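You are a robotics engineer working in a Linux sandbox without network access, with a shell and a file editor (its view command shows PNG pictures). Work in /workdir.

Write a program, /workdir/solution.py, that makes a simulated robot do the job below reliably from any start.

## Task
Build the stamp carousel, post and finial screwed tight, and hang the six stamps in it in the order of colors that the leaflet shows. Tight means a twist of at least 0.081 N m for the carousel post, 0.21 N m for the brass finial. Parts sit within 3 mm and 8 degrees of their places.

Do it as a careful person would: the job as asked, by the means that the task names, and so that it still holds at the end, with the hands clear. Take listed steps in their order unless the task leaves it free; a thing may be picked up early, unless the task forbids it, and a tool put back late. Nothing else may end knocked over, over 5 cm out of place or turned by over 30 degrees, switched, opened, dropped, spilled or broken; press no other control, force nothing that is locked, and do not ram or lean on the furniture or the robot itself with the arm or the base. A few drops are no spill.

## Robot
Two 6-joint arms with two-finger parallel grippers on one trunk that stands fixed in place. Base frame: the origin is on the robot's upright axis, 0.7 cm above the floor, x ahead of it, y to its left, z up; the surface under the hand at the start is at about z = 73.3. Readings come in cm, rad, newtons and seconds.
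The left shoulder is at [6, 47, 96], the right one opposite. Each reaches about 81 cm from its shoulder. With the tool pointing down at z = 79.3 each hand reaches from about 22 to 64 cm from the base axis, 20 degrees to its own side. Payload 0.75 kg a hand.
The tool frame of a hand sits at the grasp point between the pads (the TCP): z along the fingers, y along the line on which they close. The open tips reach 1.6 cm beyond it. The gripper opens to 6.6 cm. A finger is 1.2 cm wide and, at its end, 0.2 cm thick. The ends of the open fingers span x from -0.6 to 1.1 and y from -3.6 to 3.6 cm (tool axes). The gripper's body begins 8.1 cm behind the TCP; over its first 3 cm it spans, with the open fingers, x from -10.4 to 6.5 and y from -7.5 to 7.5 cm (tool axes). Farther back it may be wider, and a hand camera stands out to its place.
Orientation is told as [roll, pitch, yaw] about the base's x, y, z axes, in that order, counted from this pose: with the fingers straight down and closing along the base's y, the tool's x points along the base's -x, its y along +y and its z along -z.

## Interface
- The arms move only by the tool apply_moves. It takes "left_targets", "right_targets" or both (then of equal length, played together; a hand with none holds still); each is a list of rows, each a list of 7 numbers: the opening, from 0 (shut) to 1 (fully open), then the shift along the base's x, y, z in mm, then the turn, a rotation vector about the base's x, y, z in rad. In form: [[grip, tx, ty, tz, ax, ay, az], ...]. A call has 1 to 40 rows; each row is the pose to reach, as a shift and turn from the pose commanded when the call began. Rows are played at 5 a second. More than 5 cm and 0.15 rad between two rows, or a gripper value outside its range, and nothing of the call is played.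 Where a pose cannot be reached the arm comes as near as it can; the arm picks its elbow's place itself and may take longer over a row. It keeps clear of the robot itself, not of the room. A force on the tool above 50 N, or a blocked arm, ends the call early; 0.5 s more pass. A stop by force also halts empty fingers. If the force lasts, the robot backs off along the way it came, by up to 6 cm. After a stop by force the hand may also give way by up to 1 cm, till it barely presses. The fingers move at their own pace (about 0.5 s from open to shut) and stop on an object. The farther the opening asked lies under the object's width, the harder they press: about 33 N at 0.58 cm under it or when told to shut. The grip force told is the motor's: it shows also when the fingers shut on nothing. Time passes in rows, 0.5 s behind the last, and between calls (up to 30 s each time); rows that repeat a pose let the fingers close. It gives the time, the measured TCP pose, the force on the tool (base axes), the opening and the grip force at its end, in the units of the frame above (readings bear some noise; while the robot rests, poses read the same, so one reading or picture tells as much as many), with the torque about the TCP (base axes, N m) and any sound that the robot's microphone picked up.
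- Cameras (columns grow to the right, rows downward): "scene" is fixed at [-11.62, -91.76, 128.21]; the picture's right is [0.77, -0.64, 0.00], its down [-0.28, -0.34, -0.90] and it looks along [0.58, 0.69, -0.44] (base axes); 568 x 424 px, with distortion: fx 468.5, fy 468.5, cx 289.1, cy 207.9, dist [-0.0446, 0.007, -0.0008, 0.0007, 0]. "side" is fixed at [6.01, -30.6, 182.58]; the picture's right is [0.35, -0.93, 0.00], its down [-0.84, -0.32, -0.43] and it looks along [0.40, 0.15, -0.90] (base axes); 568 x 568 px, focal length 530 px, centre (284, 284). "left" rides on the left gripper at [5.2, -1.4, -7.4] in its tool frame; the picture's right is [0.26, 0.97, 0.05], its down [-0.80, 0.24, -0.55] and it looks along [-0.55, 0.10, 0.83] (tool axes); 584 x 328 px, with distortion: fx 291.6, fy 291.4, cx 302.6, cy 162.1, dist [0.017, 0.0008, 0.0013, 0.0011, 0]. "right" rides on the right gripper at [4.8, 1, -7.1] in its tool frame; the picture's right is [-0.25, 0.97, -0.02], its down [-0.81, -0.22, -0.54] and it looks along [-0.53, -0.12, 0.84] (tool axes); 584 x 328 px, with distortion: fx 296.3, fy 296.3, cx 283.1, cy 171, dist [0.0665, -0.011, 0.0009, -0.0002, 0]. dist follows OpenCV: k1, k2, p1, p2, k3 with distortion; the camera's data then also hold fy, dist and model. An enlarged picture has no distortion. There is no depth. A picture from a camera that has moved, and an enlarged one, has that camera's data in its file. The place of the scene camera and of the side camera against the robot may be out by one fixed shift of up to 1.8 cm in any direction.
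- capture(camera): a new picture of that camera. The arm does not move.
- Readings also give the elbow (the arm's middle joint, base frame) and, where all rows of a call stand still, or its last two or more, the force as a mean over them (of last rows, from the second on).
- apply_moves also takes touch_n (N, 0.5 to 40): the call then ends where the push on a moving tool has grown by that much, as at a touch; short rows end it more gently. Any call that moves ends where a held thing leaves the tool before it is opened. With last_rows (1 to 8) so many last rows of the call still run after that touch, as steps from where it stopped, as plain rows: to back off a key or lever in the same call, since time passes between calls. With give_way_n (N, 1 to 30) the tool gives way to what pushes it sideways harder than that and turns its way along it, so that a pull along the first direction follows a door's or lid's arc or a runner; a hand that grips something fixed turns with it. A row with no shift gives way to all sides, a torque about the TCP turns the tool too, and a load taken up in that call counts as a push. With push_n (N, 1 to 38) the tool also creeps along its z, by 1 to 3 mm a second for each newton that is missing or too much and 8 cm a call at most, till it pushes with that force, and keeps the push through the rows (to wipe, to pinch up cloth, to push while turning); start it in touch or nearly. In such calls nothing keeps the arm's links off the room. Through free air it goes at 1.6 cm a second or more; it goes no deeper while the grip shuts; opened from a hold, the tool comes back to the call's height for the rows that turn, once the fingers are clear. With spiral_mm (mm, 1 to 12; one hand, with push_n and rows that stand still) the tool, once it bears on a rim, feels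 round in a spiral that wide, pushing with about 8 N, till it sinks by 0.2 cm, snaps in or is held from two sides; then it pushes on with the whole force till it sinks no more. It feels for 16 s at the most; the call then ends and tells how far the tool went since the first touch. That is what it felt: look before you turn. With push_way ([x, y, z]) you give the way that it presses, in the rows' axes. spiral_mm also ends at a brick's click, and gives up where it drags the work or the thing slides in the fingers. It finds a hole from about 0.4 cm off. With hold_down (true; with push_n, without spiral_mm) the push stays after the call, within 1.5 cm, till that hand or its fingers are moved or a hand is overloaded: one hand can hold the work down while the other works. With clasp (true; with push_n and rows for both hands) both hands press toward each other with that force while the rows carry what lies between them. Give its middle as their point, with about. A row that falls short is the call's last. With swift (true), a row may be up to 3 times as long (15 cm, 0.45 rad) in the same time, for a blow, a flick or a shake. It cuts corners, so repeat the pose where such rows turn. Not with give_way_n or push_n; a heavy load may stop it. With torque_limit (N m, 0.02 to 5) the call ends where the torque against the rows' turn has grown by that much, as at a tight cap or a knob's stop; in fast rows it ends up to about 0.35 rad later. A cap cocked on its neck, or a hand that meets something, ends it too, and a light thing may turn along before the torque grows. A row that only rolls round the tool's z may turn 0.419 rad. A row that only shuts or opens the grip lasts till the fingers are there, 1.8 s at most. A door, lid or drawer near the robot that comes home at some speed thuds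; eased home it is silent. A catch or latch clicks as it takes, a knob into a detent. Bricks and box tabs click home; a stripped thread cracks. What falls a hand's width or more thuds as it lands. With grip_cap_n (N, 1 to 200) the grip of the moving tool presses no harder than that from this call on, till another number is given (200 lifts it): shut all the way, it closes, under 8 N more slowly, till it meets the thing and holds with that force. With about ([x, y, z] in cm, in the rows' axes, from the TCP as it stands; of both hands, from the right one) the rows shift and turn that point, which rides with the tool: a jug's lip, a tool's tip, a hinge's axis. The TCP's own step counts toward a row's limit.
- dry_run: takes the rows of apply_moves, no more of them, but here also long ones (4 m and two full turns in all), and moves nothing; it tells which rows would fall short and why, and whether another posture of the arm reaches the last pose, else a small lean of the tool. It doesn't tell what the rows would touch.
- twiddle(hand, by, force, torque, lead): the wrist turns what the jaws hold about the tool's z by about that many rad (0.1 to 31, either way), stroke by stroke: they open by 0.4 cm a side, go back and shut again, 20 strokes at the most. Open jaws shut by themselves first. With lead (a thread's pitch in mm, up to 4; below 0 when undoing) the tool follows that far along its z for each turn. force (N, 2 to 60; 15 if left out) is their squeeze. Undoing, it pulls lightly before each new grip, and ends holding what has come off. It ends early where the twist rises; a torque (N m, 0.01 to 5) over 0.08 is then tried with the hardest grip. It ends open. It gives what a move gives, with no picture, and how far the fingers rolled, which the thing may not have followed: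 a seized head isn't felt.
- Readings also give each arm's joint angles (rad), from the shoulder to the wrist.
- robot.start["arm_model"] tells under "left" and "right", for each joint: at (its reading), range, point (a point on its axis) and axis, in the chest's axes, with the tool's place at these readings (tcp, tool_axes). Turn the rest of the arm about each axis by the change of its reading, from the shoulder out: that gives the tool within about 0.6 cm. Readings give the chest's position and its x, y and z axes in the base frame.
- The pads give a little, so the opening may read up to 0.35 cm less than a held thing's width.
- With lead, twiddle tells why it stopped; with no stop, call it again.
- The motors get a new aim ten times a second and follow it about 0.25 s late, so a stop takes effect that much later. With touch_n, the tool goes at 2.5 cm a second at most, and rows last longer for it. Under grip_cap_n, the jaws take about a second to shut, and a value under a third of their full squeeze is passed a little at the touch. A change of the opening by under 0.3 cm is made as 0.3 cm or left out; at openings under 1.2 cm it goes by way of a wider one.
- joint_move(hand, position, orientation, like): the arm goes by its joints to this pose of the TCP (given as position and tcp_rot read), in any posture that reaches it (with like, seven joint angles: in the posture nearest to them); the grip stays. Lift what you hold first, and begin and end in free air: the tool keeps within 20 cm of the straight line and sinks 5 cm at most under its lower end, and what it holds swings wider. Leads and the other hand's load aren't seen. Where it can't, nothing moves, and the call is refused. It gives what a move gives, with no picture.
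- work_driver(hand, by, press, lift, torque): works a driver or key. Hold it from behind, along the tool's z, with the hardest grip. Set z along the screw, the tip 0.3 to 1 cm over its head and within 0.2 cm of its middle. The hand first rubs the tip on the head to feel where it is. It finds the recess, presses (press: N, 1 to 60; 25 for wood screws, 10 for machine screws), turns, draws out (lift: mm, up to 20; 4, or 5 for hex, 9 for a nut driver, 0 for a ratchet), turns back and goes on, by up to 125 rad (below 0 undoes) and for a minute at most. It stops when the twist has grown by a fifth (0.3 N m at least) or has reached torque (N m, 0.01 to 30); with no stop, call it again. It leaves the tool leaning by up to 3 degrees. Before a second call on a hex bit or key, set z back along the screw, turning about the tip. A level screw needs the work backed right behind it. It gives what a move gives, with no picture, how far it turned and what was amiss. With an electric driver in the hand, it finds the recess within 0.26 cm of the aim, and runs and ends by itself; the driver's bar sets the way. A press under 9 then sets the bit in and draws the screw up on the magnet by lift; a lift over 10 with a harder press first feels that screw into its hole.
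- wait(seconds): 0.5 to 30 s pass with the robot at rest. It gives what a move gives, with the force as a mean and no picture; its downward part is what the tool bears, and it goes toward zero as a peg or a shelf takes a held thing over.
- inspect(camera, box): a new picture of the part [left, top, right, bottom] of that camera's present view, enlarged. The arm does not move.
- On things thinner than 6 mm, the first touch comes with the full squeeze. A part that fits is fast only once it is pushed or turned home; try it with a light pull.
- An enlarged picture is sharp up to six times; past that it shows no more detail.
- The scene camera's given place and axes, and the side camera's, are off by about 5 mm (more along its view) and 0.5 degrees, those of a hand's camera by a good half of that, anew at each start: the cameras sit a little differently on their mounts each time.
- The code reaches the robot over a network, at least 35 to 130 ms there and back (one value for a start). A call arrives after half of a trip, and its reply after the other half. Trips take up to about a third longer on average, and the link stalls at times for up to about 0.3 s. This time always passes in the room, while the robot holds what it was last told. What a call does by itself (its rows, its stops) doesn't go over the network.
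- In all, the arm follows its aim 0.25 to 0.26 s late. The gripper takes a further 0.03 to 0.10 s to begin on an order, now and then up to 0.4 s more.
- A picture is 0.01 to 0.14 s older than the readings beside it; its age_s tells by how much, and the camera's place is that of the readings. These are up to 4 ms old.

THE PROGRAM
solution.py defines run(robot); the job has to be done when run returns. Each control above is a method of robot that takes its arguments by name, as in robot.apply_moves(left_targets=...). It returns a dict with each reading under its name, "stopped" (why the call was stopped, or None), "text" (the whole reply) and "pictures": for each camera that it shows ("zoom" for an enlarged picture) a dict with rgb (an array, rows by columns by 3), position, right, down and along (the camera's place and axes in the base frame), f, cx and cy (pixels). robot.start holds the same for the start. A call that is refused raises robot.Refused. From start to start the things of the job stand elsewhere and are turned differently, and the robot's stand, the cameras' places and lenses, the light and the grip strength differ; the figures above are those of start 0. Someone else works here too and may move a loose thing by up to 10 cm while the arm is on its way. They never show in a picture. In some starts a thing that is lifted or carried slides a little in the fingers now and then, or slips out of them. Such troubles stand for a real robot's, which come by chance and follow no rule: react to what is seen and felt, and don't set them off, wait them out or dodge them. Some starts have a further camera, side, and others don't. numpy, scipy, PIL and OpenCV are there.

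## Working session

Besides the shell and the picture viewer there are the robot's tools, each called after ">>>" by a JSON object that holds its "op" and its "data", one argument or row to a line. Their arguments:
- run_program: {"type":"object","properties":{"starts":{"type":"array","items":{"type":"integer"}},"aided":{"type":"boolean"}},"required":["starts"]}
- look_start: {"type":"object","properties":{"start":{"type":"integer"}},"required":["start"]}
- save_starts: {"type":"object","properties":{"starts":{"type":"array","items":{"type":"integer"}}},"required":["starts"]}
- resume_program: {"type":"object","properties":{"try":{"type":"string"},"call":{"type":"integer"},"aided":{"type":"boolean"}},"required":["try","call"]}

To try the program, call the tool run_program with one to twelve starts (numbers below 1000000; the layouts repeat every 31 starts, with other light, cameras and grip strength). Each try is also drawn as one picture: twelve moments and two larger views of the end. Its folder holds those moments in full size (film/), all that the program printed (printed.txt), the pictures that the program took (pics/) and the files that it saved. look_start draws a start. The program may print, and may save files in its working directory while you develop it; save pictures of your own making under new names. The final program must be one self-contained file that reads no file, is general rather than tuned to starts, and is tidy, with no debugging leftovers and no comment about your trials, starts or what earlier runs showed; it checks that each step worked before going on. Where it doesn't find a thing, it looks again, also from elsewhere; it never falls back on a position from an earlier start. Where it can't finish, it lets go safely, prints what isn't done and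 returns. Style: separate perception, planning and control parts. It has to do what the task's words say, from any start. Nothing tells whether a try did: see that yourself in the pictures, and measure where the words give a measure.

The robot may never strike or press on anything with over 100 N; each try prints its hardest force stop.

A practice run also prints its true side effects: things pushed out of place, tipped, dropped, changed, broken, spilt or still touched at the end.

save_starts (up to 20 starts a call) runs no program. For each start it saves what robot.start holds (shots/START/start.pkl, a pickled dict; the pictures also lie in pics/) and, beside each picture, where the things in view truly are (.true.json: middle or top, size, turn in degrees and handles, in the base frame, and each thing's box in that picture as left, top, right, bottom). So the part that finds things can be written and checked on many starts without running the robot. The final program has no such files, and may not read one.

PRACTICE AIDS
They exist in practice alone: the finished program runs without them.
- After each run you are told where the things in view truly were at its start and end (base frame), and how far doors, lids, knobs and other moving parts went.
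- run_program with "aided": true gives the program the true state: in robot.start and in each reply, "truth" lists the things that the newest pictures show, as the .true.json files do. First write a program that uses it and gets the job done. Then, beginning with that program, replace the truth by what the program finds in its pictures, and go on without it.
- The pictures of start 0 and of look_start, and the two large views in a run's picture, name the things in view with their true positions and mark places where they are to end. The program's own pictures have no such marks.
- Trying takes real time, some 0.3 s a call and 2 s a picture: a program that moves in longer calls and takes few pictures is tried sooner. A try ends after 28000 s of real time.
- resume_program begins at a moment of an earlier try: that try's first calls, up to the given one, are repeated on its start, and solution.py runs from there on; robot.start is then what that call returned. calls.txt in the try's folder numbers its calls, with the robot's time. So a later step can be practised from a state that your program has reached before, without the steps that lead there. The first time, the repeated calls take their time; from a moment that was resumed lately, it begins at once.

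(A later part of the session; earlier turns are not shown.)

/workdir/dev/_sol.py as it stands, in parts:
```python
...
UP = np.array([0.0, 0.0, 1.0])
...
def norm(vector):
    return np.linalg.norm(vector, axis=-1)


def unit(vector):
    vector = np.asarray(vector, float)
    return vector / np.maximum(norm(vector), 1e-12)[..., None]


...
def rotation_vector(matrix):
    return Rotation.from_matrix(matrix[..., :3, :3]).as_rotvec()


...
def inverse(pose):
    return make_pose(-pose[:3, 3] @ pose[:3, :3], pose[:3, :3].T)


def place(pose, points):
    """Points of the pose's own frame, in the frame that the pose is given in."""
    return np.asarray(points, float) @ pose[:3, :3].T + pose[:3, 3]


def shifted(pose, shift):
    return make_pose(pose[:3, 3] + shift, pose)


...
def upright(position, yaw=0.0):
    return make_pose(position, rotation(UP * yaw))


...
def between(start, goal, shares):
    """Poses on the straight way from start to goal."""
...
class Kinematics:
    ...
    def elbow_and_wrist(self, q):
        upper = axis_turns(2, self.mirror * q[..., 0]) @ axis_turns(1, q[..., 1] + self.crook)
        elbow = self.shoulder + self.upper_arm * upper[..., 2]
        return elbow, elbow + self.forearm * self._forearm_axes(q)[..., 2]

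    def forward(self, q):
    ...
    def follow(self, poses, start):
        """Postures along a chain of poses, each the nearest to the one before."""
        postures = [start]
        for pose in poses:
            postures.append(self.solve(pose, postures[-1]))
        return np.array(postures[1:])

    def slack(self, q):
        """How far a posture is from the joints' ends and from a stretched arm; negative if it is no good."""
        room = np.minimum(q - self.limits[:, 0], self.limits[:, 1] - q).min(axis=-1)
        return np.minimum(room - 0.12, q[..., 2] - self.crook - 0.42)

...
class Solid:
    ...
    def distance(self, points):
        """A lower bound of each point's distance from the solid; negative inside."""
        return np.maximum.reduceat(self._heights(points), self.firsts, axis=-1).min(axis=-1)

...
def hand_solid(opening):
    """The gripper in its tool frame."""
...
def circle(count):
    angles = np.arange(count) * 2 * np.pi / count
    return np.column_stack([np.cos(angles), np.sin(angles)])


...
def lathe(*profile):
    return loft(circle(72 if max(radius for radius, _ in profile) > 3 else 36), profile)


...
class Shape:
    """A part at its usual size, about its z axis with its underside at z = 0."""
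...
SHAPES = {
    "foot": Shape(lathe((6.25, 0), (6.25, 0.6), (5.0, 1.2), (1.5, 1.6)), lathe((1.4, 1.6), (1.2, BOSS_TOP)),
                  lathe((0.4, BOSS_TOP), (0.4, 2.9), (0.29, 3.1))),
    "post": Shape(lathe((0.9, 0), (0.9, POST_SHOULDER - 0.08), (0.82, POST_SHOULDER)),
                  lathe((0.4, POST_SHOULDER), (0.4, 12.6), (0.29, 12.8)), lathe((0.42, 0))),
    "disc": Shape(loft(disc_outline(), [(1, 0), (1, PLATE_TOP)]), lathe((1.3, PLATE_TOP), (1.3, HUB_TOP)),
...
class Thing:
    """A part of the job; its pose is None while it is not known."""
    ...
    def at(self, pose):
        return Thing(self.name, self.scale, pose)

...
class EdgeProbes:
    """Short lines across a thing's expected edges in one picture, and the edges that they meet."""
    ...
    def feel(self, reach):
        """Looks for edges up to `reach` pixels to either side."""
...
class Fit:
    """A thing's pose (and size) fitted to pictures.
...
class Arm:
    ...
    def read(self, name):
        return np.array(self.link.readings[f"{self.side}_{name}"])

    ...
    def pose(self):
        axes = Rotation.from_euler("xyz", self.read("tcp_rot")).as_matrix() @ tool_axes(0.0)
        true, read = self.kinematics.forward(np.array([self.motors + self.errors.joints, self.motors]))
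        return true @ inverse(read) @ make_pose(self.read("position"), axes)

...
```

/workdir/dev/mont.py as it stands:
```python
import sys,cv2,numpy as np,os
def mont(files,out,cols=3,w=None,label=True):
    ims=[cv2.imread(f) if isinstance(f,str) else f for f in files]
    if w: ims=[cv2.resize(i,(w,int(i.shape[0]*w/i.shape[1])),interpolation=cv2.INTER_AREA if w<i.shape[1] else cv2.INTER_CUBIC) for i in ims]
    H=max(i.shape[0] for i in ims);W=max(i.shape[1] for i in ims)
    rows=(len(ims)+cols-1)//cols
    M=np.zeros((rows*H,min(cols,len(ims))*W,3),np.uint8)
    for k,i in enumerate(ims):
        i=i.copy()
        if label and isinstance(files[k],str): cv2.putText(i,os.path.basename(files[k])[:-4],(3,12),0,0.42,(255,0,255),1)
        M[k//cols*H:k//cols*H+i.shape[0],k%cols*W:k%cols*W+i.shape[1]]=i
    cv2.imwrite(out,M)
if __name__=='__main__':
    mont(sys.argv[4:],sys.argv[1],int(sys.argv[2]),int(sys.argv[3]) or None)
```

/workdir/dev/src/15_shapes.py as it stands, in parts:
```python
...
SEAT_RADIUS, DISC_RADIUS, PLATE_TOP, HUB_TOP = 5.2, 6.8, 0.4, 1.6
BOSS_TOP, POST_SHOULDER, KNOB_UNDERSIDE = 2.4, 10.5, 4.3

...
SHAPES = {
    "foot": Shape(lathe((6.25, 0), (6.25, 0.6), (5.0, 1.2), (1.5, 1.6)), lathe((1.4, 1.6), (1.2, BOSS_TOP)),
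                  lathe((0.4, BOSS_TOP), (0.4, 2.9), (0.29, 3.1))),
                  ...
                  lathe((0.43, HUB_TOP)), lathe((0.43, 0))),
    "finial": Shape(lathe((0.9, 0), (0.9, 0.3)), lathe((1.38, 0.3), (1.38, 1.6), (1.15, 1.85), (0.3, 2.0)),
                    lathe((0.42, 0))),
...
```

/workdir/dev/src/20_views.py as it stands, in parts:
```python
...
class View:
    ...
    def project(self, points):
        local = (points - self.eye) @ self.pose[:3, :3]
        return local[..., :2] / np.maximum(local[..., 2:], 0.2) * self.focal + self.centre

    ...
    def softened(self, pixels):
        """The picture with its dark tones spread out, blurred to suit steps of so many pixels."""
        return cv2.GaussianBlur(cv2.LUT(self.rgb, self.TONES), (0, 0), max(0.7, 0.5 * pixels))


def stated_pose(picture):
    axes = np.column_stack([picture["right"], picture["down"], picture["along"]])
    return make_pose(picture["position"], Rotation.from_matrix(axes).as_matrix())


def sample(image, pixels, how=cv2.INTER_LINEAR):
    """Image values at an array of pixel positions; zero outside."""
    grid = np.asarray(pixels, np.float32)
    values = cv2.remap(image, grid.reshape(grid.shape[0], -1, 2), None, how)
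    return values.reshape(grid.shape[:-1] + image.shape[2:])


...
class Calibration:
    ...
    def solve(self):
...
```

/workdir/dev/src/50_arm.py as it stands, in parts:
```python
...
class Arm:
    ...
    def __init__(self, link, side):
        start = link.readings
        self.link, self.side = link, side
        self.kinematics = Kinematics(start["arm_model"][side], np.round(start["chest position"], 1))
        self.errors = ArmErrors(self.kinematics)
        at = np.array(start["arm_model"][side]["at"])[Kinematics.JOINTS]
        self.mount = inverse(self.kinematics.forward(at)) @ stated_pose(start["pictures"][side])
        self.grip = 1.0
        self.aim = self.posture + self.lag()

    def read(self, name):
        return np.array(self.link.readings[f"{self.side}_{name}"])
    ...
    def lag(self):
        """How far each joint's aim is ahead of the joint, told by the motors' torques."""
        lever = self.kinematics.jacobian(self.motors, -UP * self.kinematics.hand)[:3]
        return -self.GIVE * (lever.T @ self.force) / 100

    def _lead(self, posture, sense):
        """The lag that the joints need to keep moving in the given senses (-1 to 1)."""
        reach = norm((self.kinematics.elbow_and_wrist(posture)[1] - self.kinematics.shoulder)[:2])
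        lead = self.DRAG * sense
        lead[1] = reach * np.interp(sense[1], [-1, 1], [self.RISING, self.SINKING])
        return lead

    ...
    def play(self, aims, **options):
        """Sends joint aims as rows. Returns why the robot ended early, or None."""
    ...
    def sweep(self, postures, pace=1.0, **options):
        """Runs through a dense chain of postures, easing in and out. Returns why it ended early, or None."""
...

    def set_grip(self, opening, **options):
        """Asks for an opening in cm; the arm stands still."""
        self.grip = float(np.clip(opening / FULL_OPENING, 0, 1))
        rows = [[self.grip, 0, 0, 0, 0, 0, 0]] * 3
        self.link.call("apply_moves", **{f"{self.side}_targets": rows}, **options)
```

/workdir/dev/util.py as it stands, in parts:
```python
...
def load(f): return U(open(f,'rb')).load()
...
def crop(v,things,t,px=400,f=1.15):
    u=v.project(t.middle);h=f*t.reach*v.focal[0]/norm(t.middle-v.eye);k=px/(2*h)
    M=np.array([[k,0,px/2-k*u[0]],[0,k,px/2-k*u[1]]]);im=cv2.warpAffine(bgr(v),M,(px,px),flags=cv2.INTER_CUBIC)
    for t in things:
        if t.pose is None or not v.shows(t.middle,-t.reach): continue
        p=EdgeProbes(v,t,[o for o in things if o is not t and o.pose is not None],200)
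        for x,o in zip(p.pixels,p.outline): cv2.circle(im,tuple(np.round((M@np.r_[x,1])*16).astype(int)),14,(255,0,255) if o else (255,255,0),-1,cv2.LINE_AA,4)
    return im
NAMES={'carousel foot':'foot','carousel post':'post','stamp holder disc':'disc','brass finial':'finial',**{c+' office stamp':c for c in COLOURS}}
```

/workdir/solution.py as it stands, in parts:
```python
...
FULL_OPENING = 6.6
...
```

View /workdir/view/a.png

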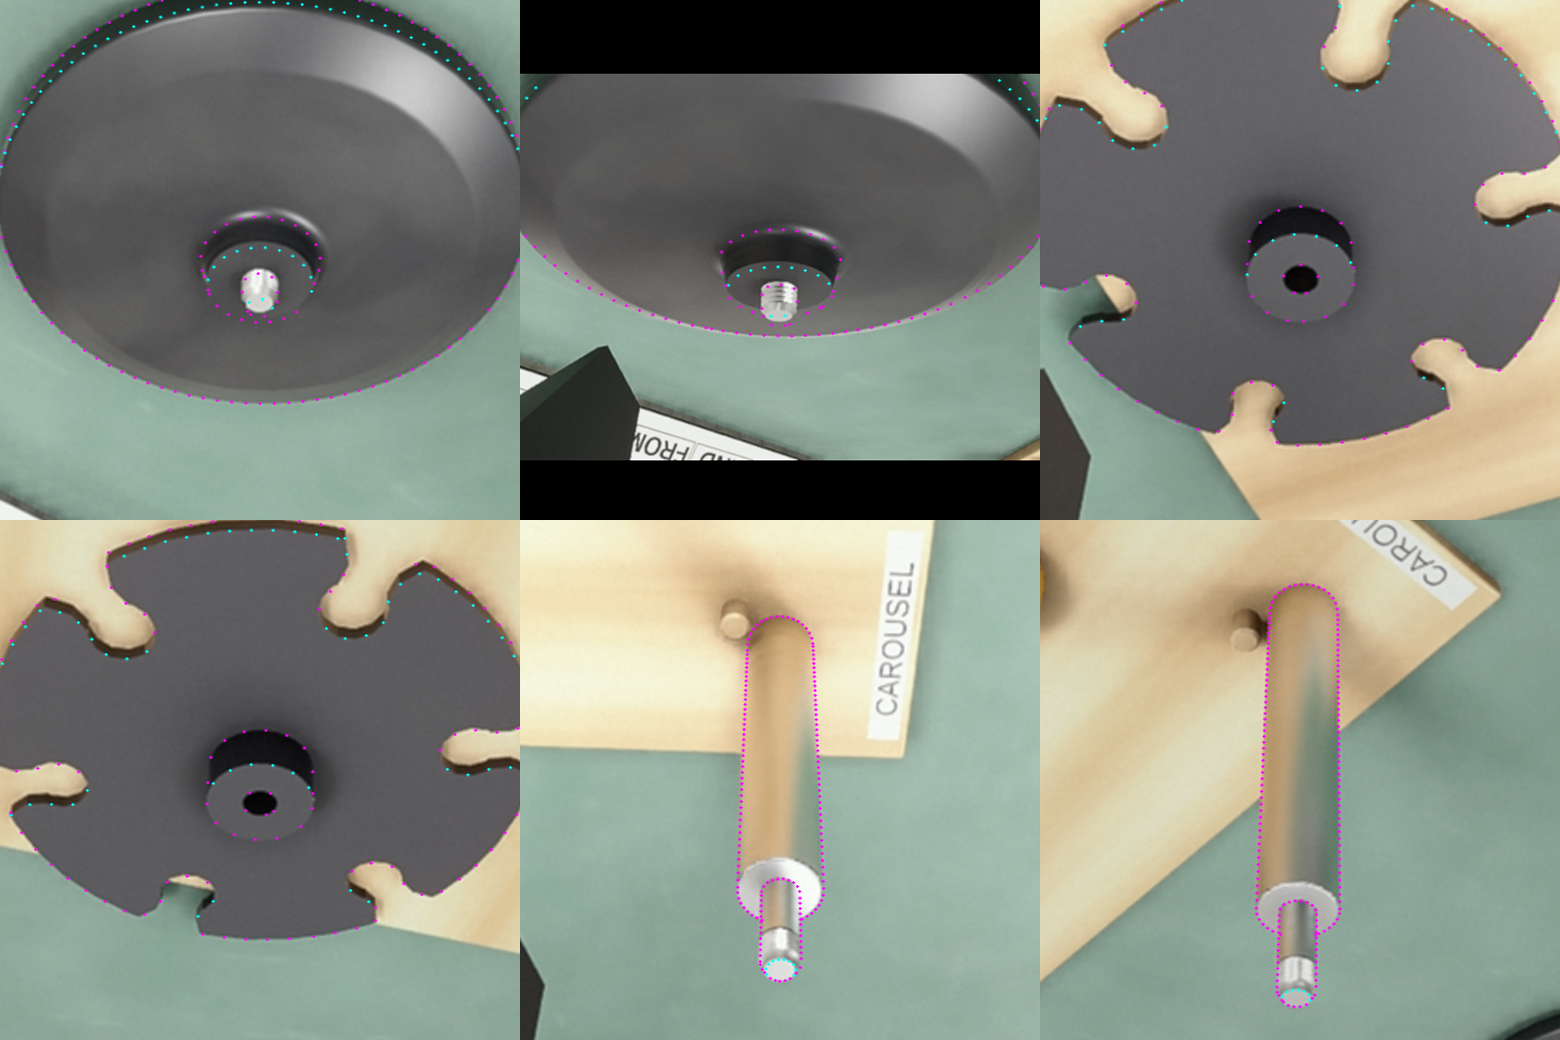

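View /workdir/view/b.png

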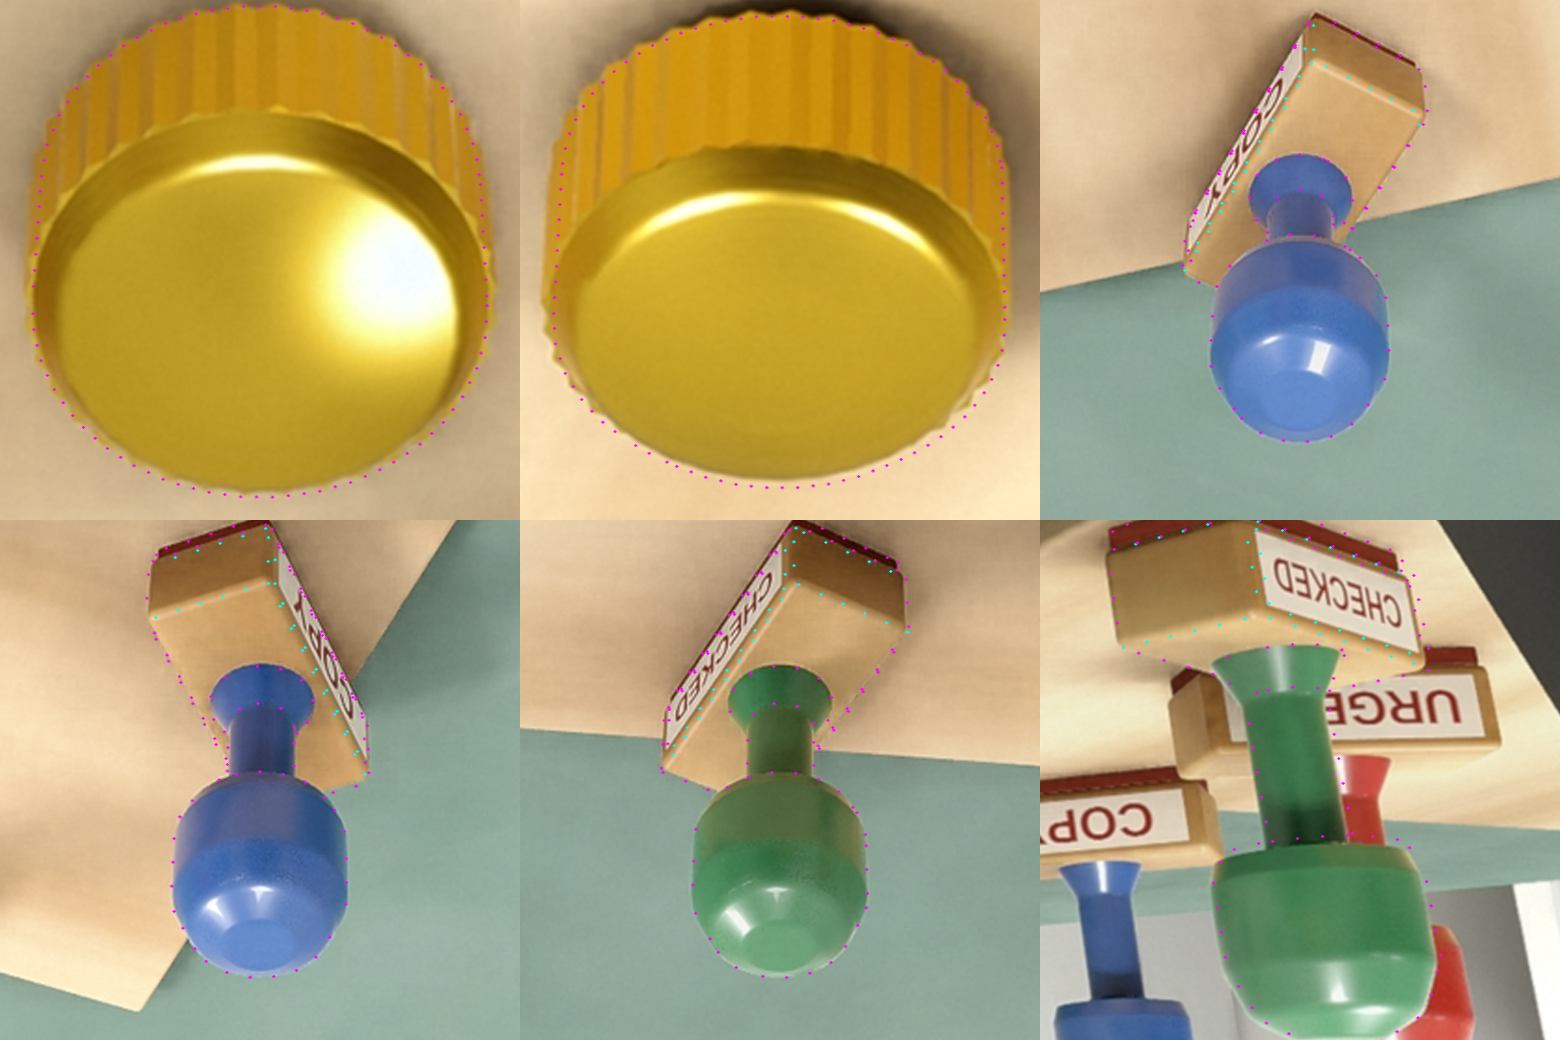

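```bash
cd /workdir/dev; cat > t2.py <<'E'
from util import *
T,o=load('../runs/007_start4/geo.pkl')
def foot(p): return Shape(lathe((6.25, 0), (6.25, p[0]), (p[1], p[2])),lathe((p[1],p[2]), (1.5, p[3])), lathe((p[4], p[3]), (p[5], p[6])), lathe((0.4, p[6]), (0.4, 2.9), (0.29, 3.1)),lathe((p[1],p[2])))
def fin(p): return Shape(lathe((p[0], 0), (p[0], p[1])), lathe((p[2], p[1]), (p[2], p[3])),lathe((p[6],p[3]), (p[4], p[5]), (0.3, 2.0)))
ims=[]
for k,mk,p in (('carousel foot',foot,[.95,5.,1.35,1.55,1.4,1.2,2.2]),('brass finial',fin,[.9,.3,1.38,1.5,1.15,1.8,1.33])):
    V=o[k][1::2];t=T[k];g=Thing(NAMES[k],1.,upright([*t['centre'][:2],t['foot_top_z'][0]],np.radians(t['yaw'])));p=np.array(p)
    g=Fit(g,V,[.5,.5,.3,.005,.005,.001,.0001]).solve().thing
    def q(p):
        SHAPES[g.kind]=mk(p);f=Fit(g,V,[.5,.5,.3,.005,.005,.001,.0001],count=500).solve((.12,.04))
        s=0
        for v in V:
            e=EdgeProbes(v,Fit(f.thing,[v],[.05,.05,.05,1e-4,1e-4,1e-4,1e-5]).solve((.3,)).thing,[],600);e.feel(5);s+=(e.strength*np.exp(-.5*(e.fine/(.025*e.density))**2)).max(1).mean()
        return s,f.thing
    b,g=q(p)
    for d in (.08,.04,.02):
        for i in range(len(p)):
            for sg in (1,-1):
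                while True:
                    x=p.copy();x[i]+=sg*d;s,th=q(x)
                    if s<=b+.002:break
                    b,p,g=s,x,th
    print(k,p,b,g.pose[:3,3]);SHAPES[g.kind]=mk(p);g=g.at(g.pose)
    ims+=[crop(v,[g],g,520,.95) for v in V[1:4]]
mont(ims[:6],'../view/a.png',3)
E
time python3 t2.py
```

```text
carousel foot [0.75 5.08 1.27 1.57 1.32 1.24 2.32] 1.8606392797307283 [46.22 -9.59 74.16]
brass finial [0.86 0.34 1.38 1.52 1.11 1.8  1.37] 2.9910519917615708 [ 34.77 -40.1   74.86]
real	0m12.683s
user	0m23.975s
sys	0m0.957s
```

View /workdir/view/a.png

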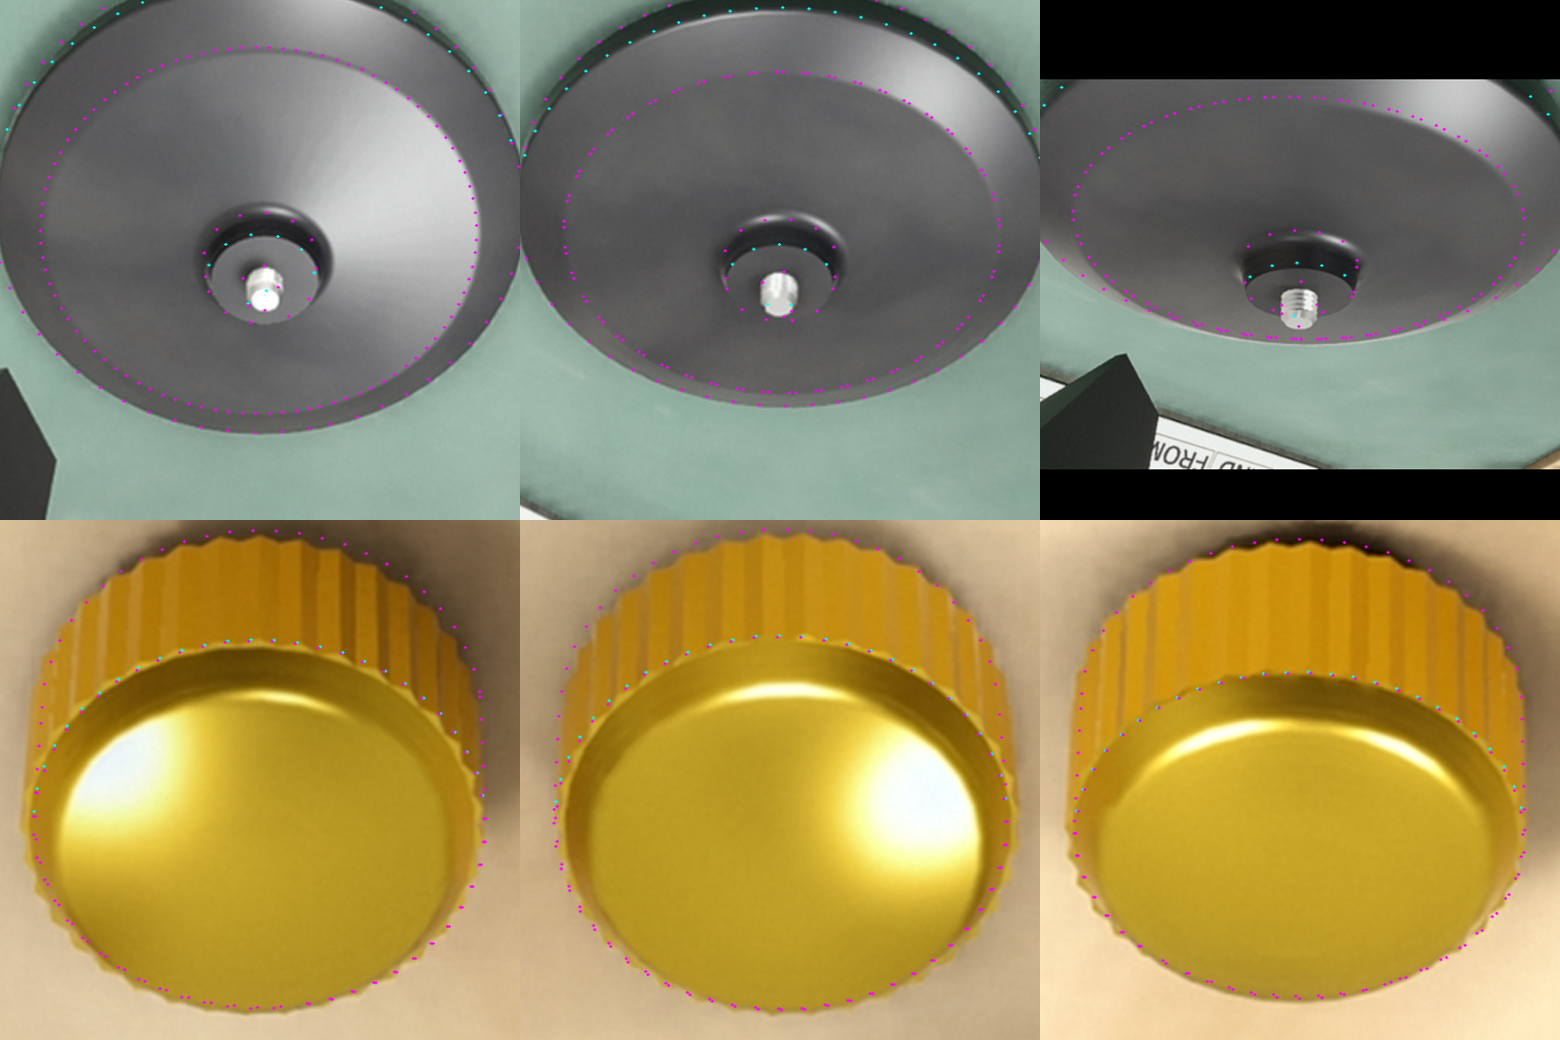

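```bash
cd /workdir/dev; cat > t2.py <<'E'
from util import *
T,o=load('../runs/007_start4/geo.pkl')
def scan(V,P,R,Z):
    M=np.zeros((len(Z),len(R),3))
    for c,v in enumerate(V):
        im=v.softened(1);G=np.sqrt((cv2.Sobel(im,-1,1,0)**2+cv2.Sobel(im,-1,0,1)**2).sum(2))/4;G=(G/(G+15)).astype(np.float32)
        C=np.c_[circle(90),np.zeros(90)]
        for i,z in enumerate(Z): M[i,:,c%3]+=sample(G,v.project(P[c]+R[:,None,None]*C+UP*z)).mean(1)
    M=(M/M.max((0,1))*255).astype(np.uint8)[::-1].copy()
    for r in np.arange(0,R[-1],.2):
        for z in np.arange(-.4,Z[-1],.2): cv2.circle(M,(int(round(r/(R[1]-R[0]))),int(round((Z[-1]-z)/(Z[1]-Z[0])))),2 if abs(r-round(r))<.01 and abs(z-round(z))<.01 else 0,(255,255,255),-1)
    return M
V=o['carousel foot'][1::2];V=[V[1],V[2],V[3]]
SHAPES['foot']=Shape(lathe((0.4, 2.3), (0.4, 2.9), (0.29, 3.1)),lathe((1.2,2.3)))
g=Fit(Thing('foot',1.,upright([46.05,-9.68,74.38])),V,[.1,.1,.1,1e-5,1e-5,1e-5,1e-5]).solve().thing;print(g.pose[:3,3])
P=[Fit(g,[v],[.05,.05,.05,1e-5,1e-5,1e-5,1e-5]).solve().thing.pose[:3,3] for v in V];print(P)
a=scan(V,P,np.arange(0,6.8,.005),np.arange(-.5,3.5,.005))
cv2.imwrite('../view/a.png',a)
E
time python3 t2.py
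```

```text
[46.13 -9.73 74.39]
[array([46.16, -9.73, 74.43]), array([46.1 , -9.72, 74.38]), array([46.13, -9.72, 74.4 ])]
real	0m16.506s
user	0m14.081s
sys	0m3.829s
```

View /workdir/view/a.png

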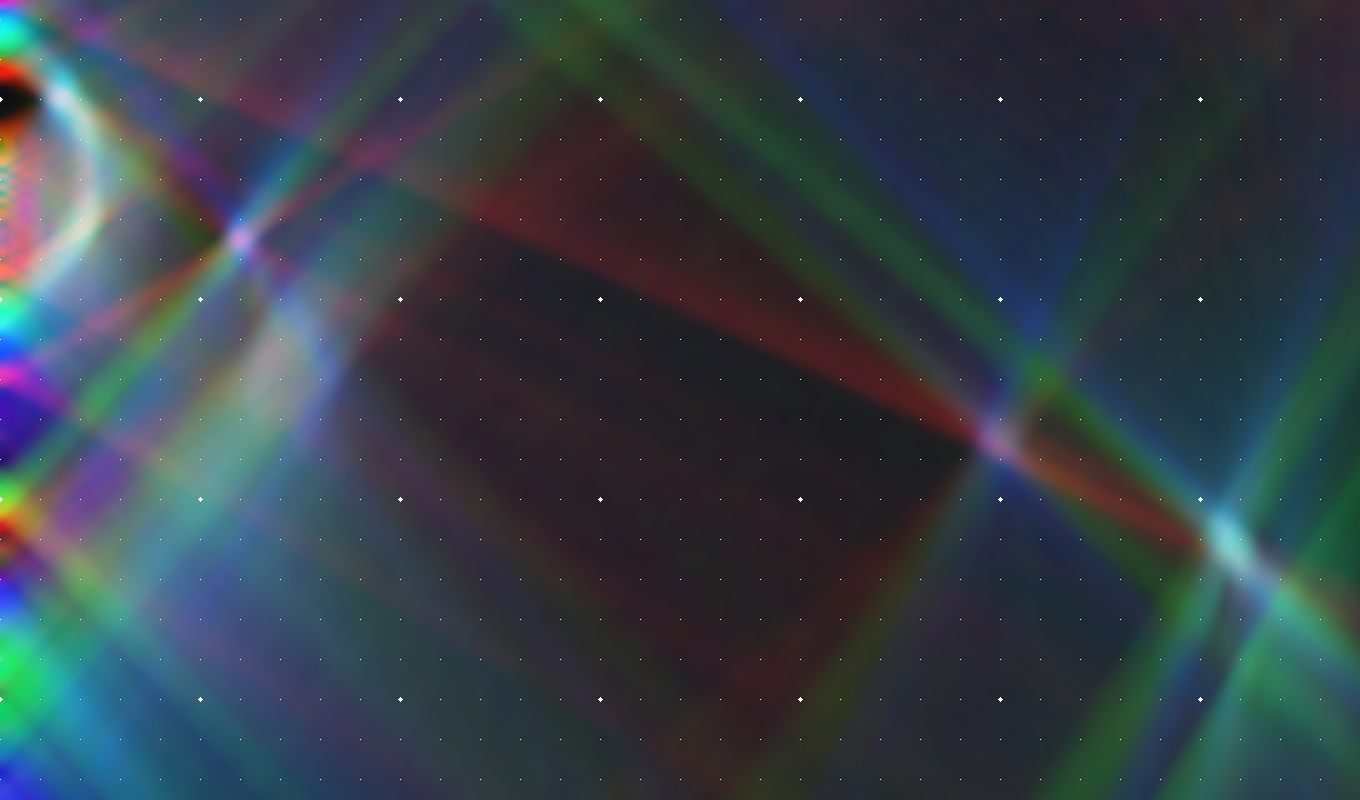

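```bash
cd /workdir/dev; python3 - <<'E'
import json,numpy as np
c=json.load(open('../start0/pics/000_side.json'));print(c.keys())
for u in ((0,392),(345,517)):
    d=np.array(c['along'])+np.array(c['right'])*(u[0]-284)/530+np.array(c['down'])*(u[1]-284)/530;p=np.array(c['position'])
    print(p+d*(83.3-p[2])/d[2])
s=open('src/15_shapes.py').read()
s=s.replace('lathe((6.25, 0), (6.25, 0.6), (5.0, 1.2), (1.5, 1.6)), lathe((1.4, 1.6), (1.2, BOSS_TOP))','lathe((6.25, 0), (6.2, 0.75), (5.0, 1.3), (1.5, 1.6)), lathe((1.38, 1.6), (1.2, BOSS_TOP))').replace('= 2.4, 10.5, 4.3','= 2.3, 10.5, 4.3')
s=s.replace('lathe((0.9, 0), (0.9, 0.3)), lathe((1.38, 0.3), (1.38, 1.6), (1.15, 1.85), (0.3, 2.0))','lathe((0.9, 0), (0.9, 0.3)), lathe((1.38, 0.3), (1.38, 1.45), (1.12, 1.75), (0.2, 2.0))')
open('src/15_shapes.py','w').write(s)
E
head -20 ../runs/007_start4/calls.txt; tail -3 ../runs/007_start4/calls.txt;tail -3 ../runs/007_start4/log.txt; python3 -c "
import pickle;s=pickle.load(open('../shots/4/start.pkl','rb'));print(s['arm_model']['right']);print(s['text'][:1500])"
```

```text
dict_keys(['position', 'right', 'down', 'along', 'f', 'cx', 'cy', 'age_s'])
[10.08073261 28.41236253 83.3       ]
[ 12.61481464 -39.28085224  83.3       ]
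1 1.4 s apply_moves
2 4.8 s apply_moves
3 6.2 s apply_moves
4 10.1 s apply_moves
5 13.8 s apply_moves
6 13.9 s capture
7 17.1 s apply_moves
8 17.2 s capture
9 19.8 s apply_moves
10 19.9 s capture
11 23.7 s apply_moves
12 23.8 s capture
13 27.4 s apply_moves
14 27.5 s capture
15 30.1 s apply_moves
16 30.2 s capture
17 33.0 s apply_moves
18 33.2 s capture
19 38.0 s apply_moves
20 38.1 s capture
169 255.3 s inspect
170 255.4 s inspect
171 255.5 s capture
[165] go right None err [  5.7    2.4   -7.72 -17.24   6.84  -4.53] [ 0.99 -0.08  1.2 ]
[166] go left None err [ 2.14 -1.6  -2.72  7.11  1.11 -5.78] [-0.83 -0.99  2.2 ]
[171] <run_path>
{'at': [0.9149, 0.34121, 0.0, 1.16832, 0.00052, 1.64811, 0.91281], 'range': [[-3.05433, 3.05433], [-1.81514, 1.22173], [0.0, 0.0], [0.03491, 3.10669], [-3.05433, 3.05433], [-1.8326, 2.19911], [-3.05433, 3.05433]], 'point': [[6.0, -47.0, -4.81], [6.0, -47.0, 0.0], [6.0, -47.0, 0.0], [15.54, -34.6, 26.28], [27.72, -18.78, 27.5], [33.81, -10.87, 28.12], [33.7, -11.0, 17.64]], 'axis': [[0.0, 0.0, 1.0], [-0.7925, 0.6099, 0.0], [0.0, 0.0, 0.0], [-0.7925, 0.6099, 0.0], [0.6087, 0.791, 0.0612], [-0.7925, 0.6099, 0.0006], [-0.0102, -0.0123, -0.9999]], 'slides': [False, False, False, False, False, False, False], 'tcp': [33.61, -11.11, 8.14], 'tool_axes': [[-1.0, -0.0013, 0.0094], [-0.0014, 0.9999, -0.0123], [-0.0094, -0.0123, -0.9999]]}
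clock: 0.0
left_position: [32.22, 14.83, 106.28]
left_tcp_rot: [0.01, 0.009, 0.0]
left_ft_force: [0.2, 0.8, 0.5]
left_moment: [0.0, 0.01, -0.04]
left_gripper_width: 6.6
left_finger_force: 0.1
left_joint angles: [0.887, 0.202, 0.0, 1.3, 0.0, 1.653, 0.887]
left_elbow: [13.5, 37.79, 124.19]
right_position: [33.6, -11.11, 104.14]
right_tcp_rot: [-0.012, 0.009, 0.002]
right_ft_force: [-0.3, 0.8, 0.0]
right_moment: [0.01, -0.01, -0.02]
right_gripper_width: 6.6
right_finger_force: 0.1
right_joint angles: [0.915, 0.34, 0.0, 1.168, 0.0, 1.648, 0.913]
right_elbow: [15.51, -34.6, 122.29]
chest position: [-0.01, 0.01, 95.98]
chest axes: [[1.0, 0.0, 0.0], [0.0, 1.0, 0.0], [0.0, 0.0, 1.0]]
```

```bash
cd /workdir/dev; cat > src/40_plan.py <<'E'
# ======================================================================================
# Planning: free ways for an arm
# ======================================================================================

def hand_points(kinematics, posture, opening=FULL_OPENING):
    """Points all over a hand and its forearm, for the other arm to keep away from."""
    corners = np.vstack([hand_solid(opening).corners, HAND_CAMERA.corners]).reshape(-1, 4, 3)
    pairs = (corners[:, None] + corners[:, :, None]).reshape(-1, 3) / 2
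    forearm = np.linspace(*kinematics.elbow_and_wrist(posture), 10)[:, None] + box(*[(-2, 2)] * 3)
    return np.vstack([place(kinematics.forward(posture), np.unique(pairs, axis=0)), forearm.reshape(-1, 3)])


class Planner:
    """Clearances and routes for one arm with its fingers at one opening; `load` is posed in the tool frame."""

    MARGIN = 2.5
    STAND_FRONT, STAND_TOP = 14.0, 86.0

    def __init__(self, kinematics, obstacles, floor, opening=FULL_OPENING, load=None):
        self.kinematics, self.obstacles, self.floor, self.load = kinematics, obstacles, floor, load
        self.solids = (hand_solid(round(opening, 1)), HAND_CAMERA)
        self.corners = np.vstack([solid.corners for solid in self.solids] + ([load.skin] if load else []))

    def clearance(self, posture):
        pose = self.kinematics.forward(posture)
        corners = place(pose, self.corners)
        gaps = [6.0, corners[:, 2].min() - self.floor,
                np.maximum(corners[:, 0] - self.STAND_FRONT, corners[:, 2] - self.STAND_TOP).min()]
        if len(self.obstacles):
            elbow, wrist = self.kinematics.elbow_and_wrist(posture)
            shares = np.clip((self.obstacles - elbow) @ (wrist - elbow) / self.kinematics.forearm ** 2, 0, 1)
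            gaps.append(norm(self.obstacles - elbow - shares[:, None] * (wrist - elbow)).min() - 4.0)
            near = place(inverse(pose), self.obstacles)
            near = near[((near > self.corners.min(axis=0) - 4) & (near < self.corners.max(axis=0) + 4)).all(axis=1)]
            if len(near):
                gaps += [solid.distance(near).min() for solid in self.solids]
                if self.load:
                    gaps.append(self.load.shape.solid.distance(self.load.own(near)).min())
        return min(gaps)

    def allows(self, posture, margin):
        return self.kinematics.slack(posture) > 0 and self.clearance(posture) > margin

    def route(self, start, goal):
        """The shortest of some arched ways between two postures that is free; None if none is."""
        ends = [min(self.clearance(posture) - 0.15, self.MARGIN) for posture in (start, goal)]
        ways = [self._chain([start, *rise, *fall[::-1], goal])
                for rise in self._exits(start) for fall in self._exits(goal)]
        for way in sorted(ways, key=len):
            tools = self.kinematics.forward(way)[:, :3, 3]
            needed = np.minimum(ends[0] + 0.2 * norm(tools - tools[0]), ends[1] + 0.2 * norm(tools - tools[-1]))
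            order = np.argsort(np.arange(len(way)) % 7, kind="stable")
            if all(self.clearance(way[k]) >= min(needed[k], self.MARGIN) for k in order):
                return way[1:]
        return None

    def _exits(self, posture):
        """Ways to leave a posture: directly, upward, backward, or drawn in toward the shoulder."""
        pose = self.kinematics.forward(posture)
        back, inward = -pose[:3, 2], unit((self.kinematics.shoulder - pose[:3, 3]) * [1, 1, 0])
        exits = [[]]
        for shifts in ([4 * UP], [9 * UP], [15 * UP], [22 * UP], [8 * UP + 8 * inward], [7 * back, 7 * back + 12 * UP],
                       [6 * UP, 8 * UP + 16 * inward], [12 * UP, 18 * UP + 14 * inward]):
            postures = self.kinematics.follow([shifted(pose, shift) for shift in shifts], posture)
            if self.kinematics.slack(postures).min() > -0.05:
                exits.append(list(postures))
        return exits

    def _chain(self, postures):
        chain = [postures[0]]
        for a, b in zip(postures, postures[1:]):
            chain += list(np.linspace(a, b, 2 + int(norm((b - a) * [50, 50, 35, 20, 20, 10]) / 1.5))[1:])
        return np.array(chain)


E
python3 - <<'E'
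s=open('src/50_arm.py').read()
s=s.replace('''    def set_grip(self''','''    def glide(self, goal, pace=0.5, **options):
        """Moves the tool straight to a pose."""
        return self.sweep(self.kinematics.follow(between(self.pose, goal, np.linspace(0, 1, 13)[1:]), self.posture),
                          pace, **options)

    def settle(self, goal, point=np.zeros(3), level=0.06, height=0.15, angle=0.012):
        """Corrects until a point of the tool frame is this near to its goal sideways, in height and in angle."""
        limits = np.array([level, level, height, angle, angle, 2 * angle])
        for _ in range(8):
            pose, posture = self.pose, self.posture
            error = np.r_[place(goal, point) - place(pose, point), rotation_vector(goal @ inverse(pose))] / limits
            if max(norm(error[:2]), abs(error[2:]).max()) < 1:
                return True
            jacobian = self.kinematics.jacobian(posture, point) / limits[:, None]
            if abs(error[2]) < 0.7:
                jacobian[:, 1] = 0
            step = np.linalg.solve(jacobian.T @ jacobian + np.eye(6) * 30, jacobian.T @ error)
            moving = abs(step) > 0.0005
            self.sense = np.where(moving, np.sign(step), self.sense)
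            lead = np.where(moving, self._lead(posture, self.sense), self.lead)
            self.aim = posture + self.lead
            if self.play(np.linspace(self.aim, posture + step + lead, 4)[1:]):
                return False
        return False

    def set_grip(self''')
s=s.replace('''        self.aim = self.posture + self.lag()

    def read''','''        self.sense = self.moved = np.zeros(6)
        self.aim = self.posture + self.lag()

    def read''')
open('src/50_arm.py','w').write(s)
E
cat fric.py | head -40
```

```text
import sys,pickle,numpy as np
sys.path.insert(0,'dev')
from base0 import *
from scipy.optimize import least_squares
np.set_printoptions(precision=2,suppress=True,linewidth=170)
def ik(kin,p,R,q):
    q=q.copy()
    for i in range(8):
        a,B=kin.fk(q);q+=np.linalg.solve(kin.jac(q),np.r_[p-a,logr(R@B.T)])
    return q
def grav(kin,q):
    p,R,P,A=kin.fk(q,True)
    cs=[(1,(P[1]+P[2])/2,.8),(2,(P[2]+P[4])/2,.75),(5,P[4]+(p-P[4])*.4+R[:,0]*-1,1.0)]
    return np.array([sum(m*np.cross((c-P[j])/100,[0,0,-9.8])@A[j] for k,c,m in cs if k>=j) for j in range(6)])
if __name__=='__main__':
  seen=0
  for run in('005_start4','005_start8'):
    for l in pickle.load(open(f'runs/{run}/log.pkl','rb'))[2]:
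        x={k:v for k,v in l[3].items() if not any(w in k for w in('_position','_rot','force','moment','width','angles','elbow','chest','text','clock','allow')) and v}
        if x and seen<5: print(run,x);seen+=1
  for run in('004_start4','004_start7','004_start16','004_start19'):
    start,T,log=pickle.load(open(f'runs/{run}/log.pkl','rb'))
    for side in('left','right'):
        kin=Kin(start,side);L=[l for l in log if l[0]==side]
        Q=np.array([np.array(l[3][side+'_joint angles'])[[0,1,3,4,5,6]] for l in L])
        QC=np.array([ik(kin,l[1],l[2],q) for l,q in zip(L,Q)])
        QB=np.array([ik(kin,b[1]+.1*(a[1]-b[1]),rv(.1*logr(a[2]@b[2].T))@b[2],q) for a,b,q in zip(L,L[1:],Q[1:])])
        S=np.sign(QC[1:]-QB);E=(Q-QC)[1:]*1000;G=np.array([grav(kin,q) for q in Q[1:]])
        Ji=[np.linalg.inv(kin.jac(q)) for q in Q[1:]]
        def res(x): return E-(-S*x[:6]+G*x[6:12]+np.array([J@np.r_[x[12:15],l[2]@x[15:18]] for J,l in zip(Ji,L[1:])])*1000)
        f=least_squares(lambda x:np.r_[res(x).ravel(),x[6:12]*.01],np.zeros(18),loss='soft_l1')
        print(run,side,'dead',f.x[:6],'sag',f.x[7:11],'off',f.x[12:15]*10,f.x[15:18]*1000,'rms',res(f.x).std(0))
  print(G.mean(0))
```

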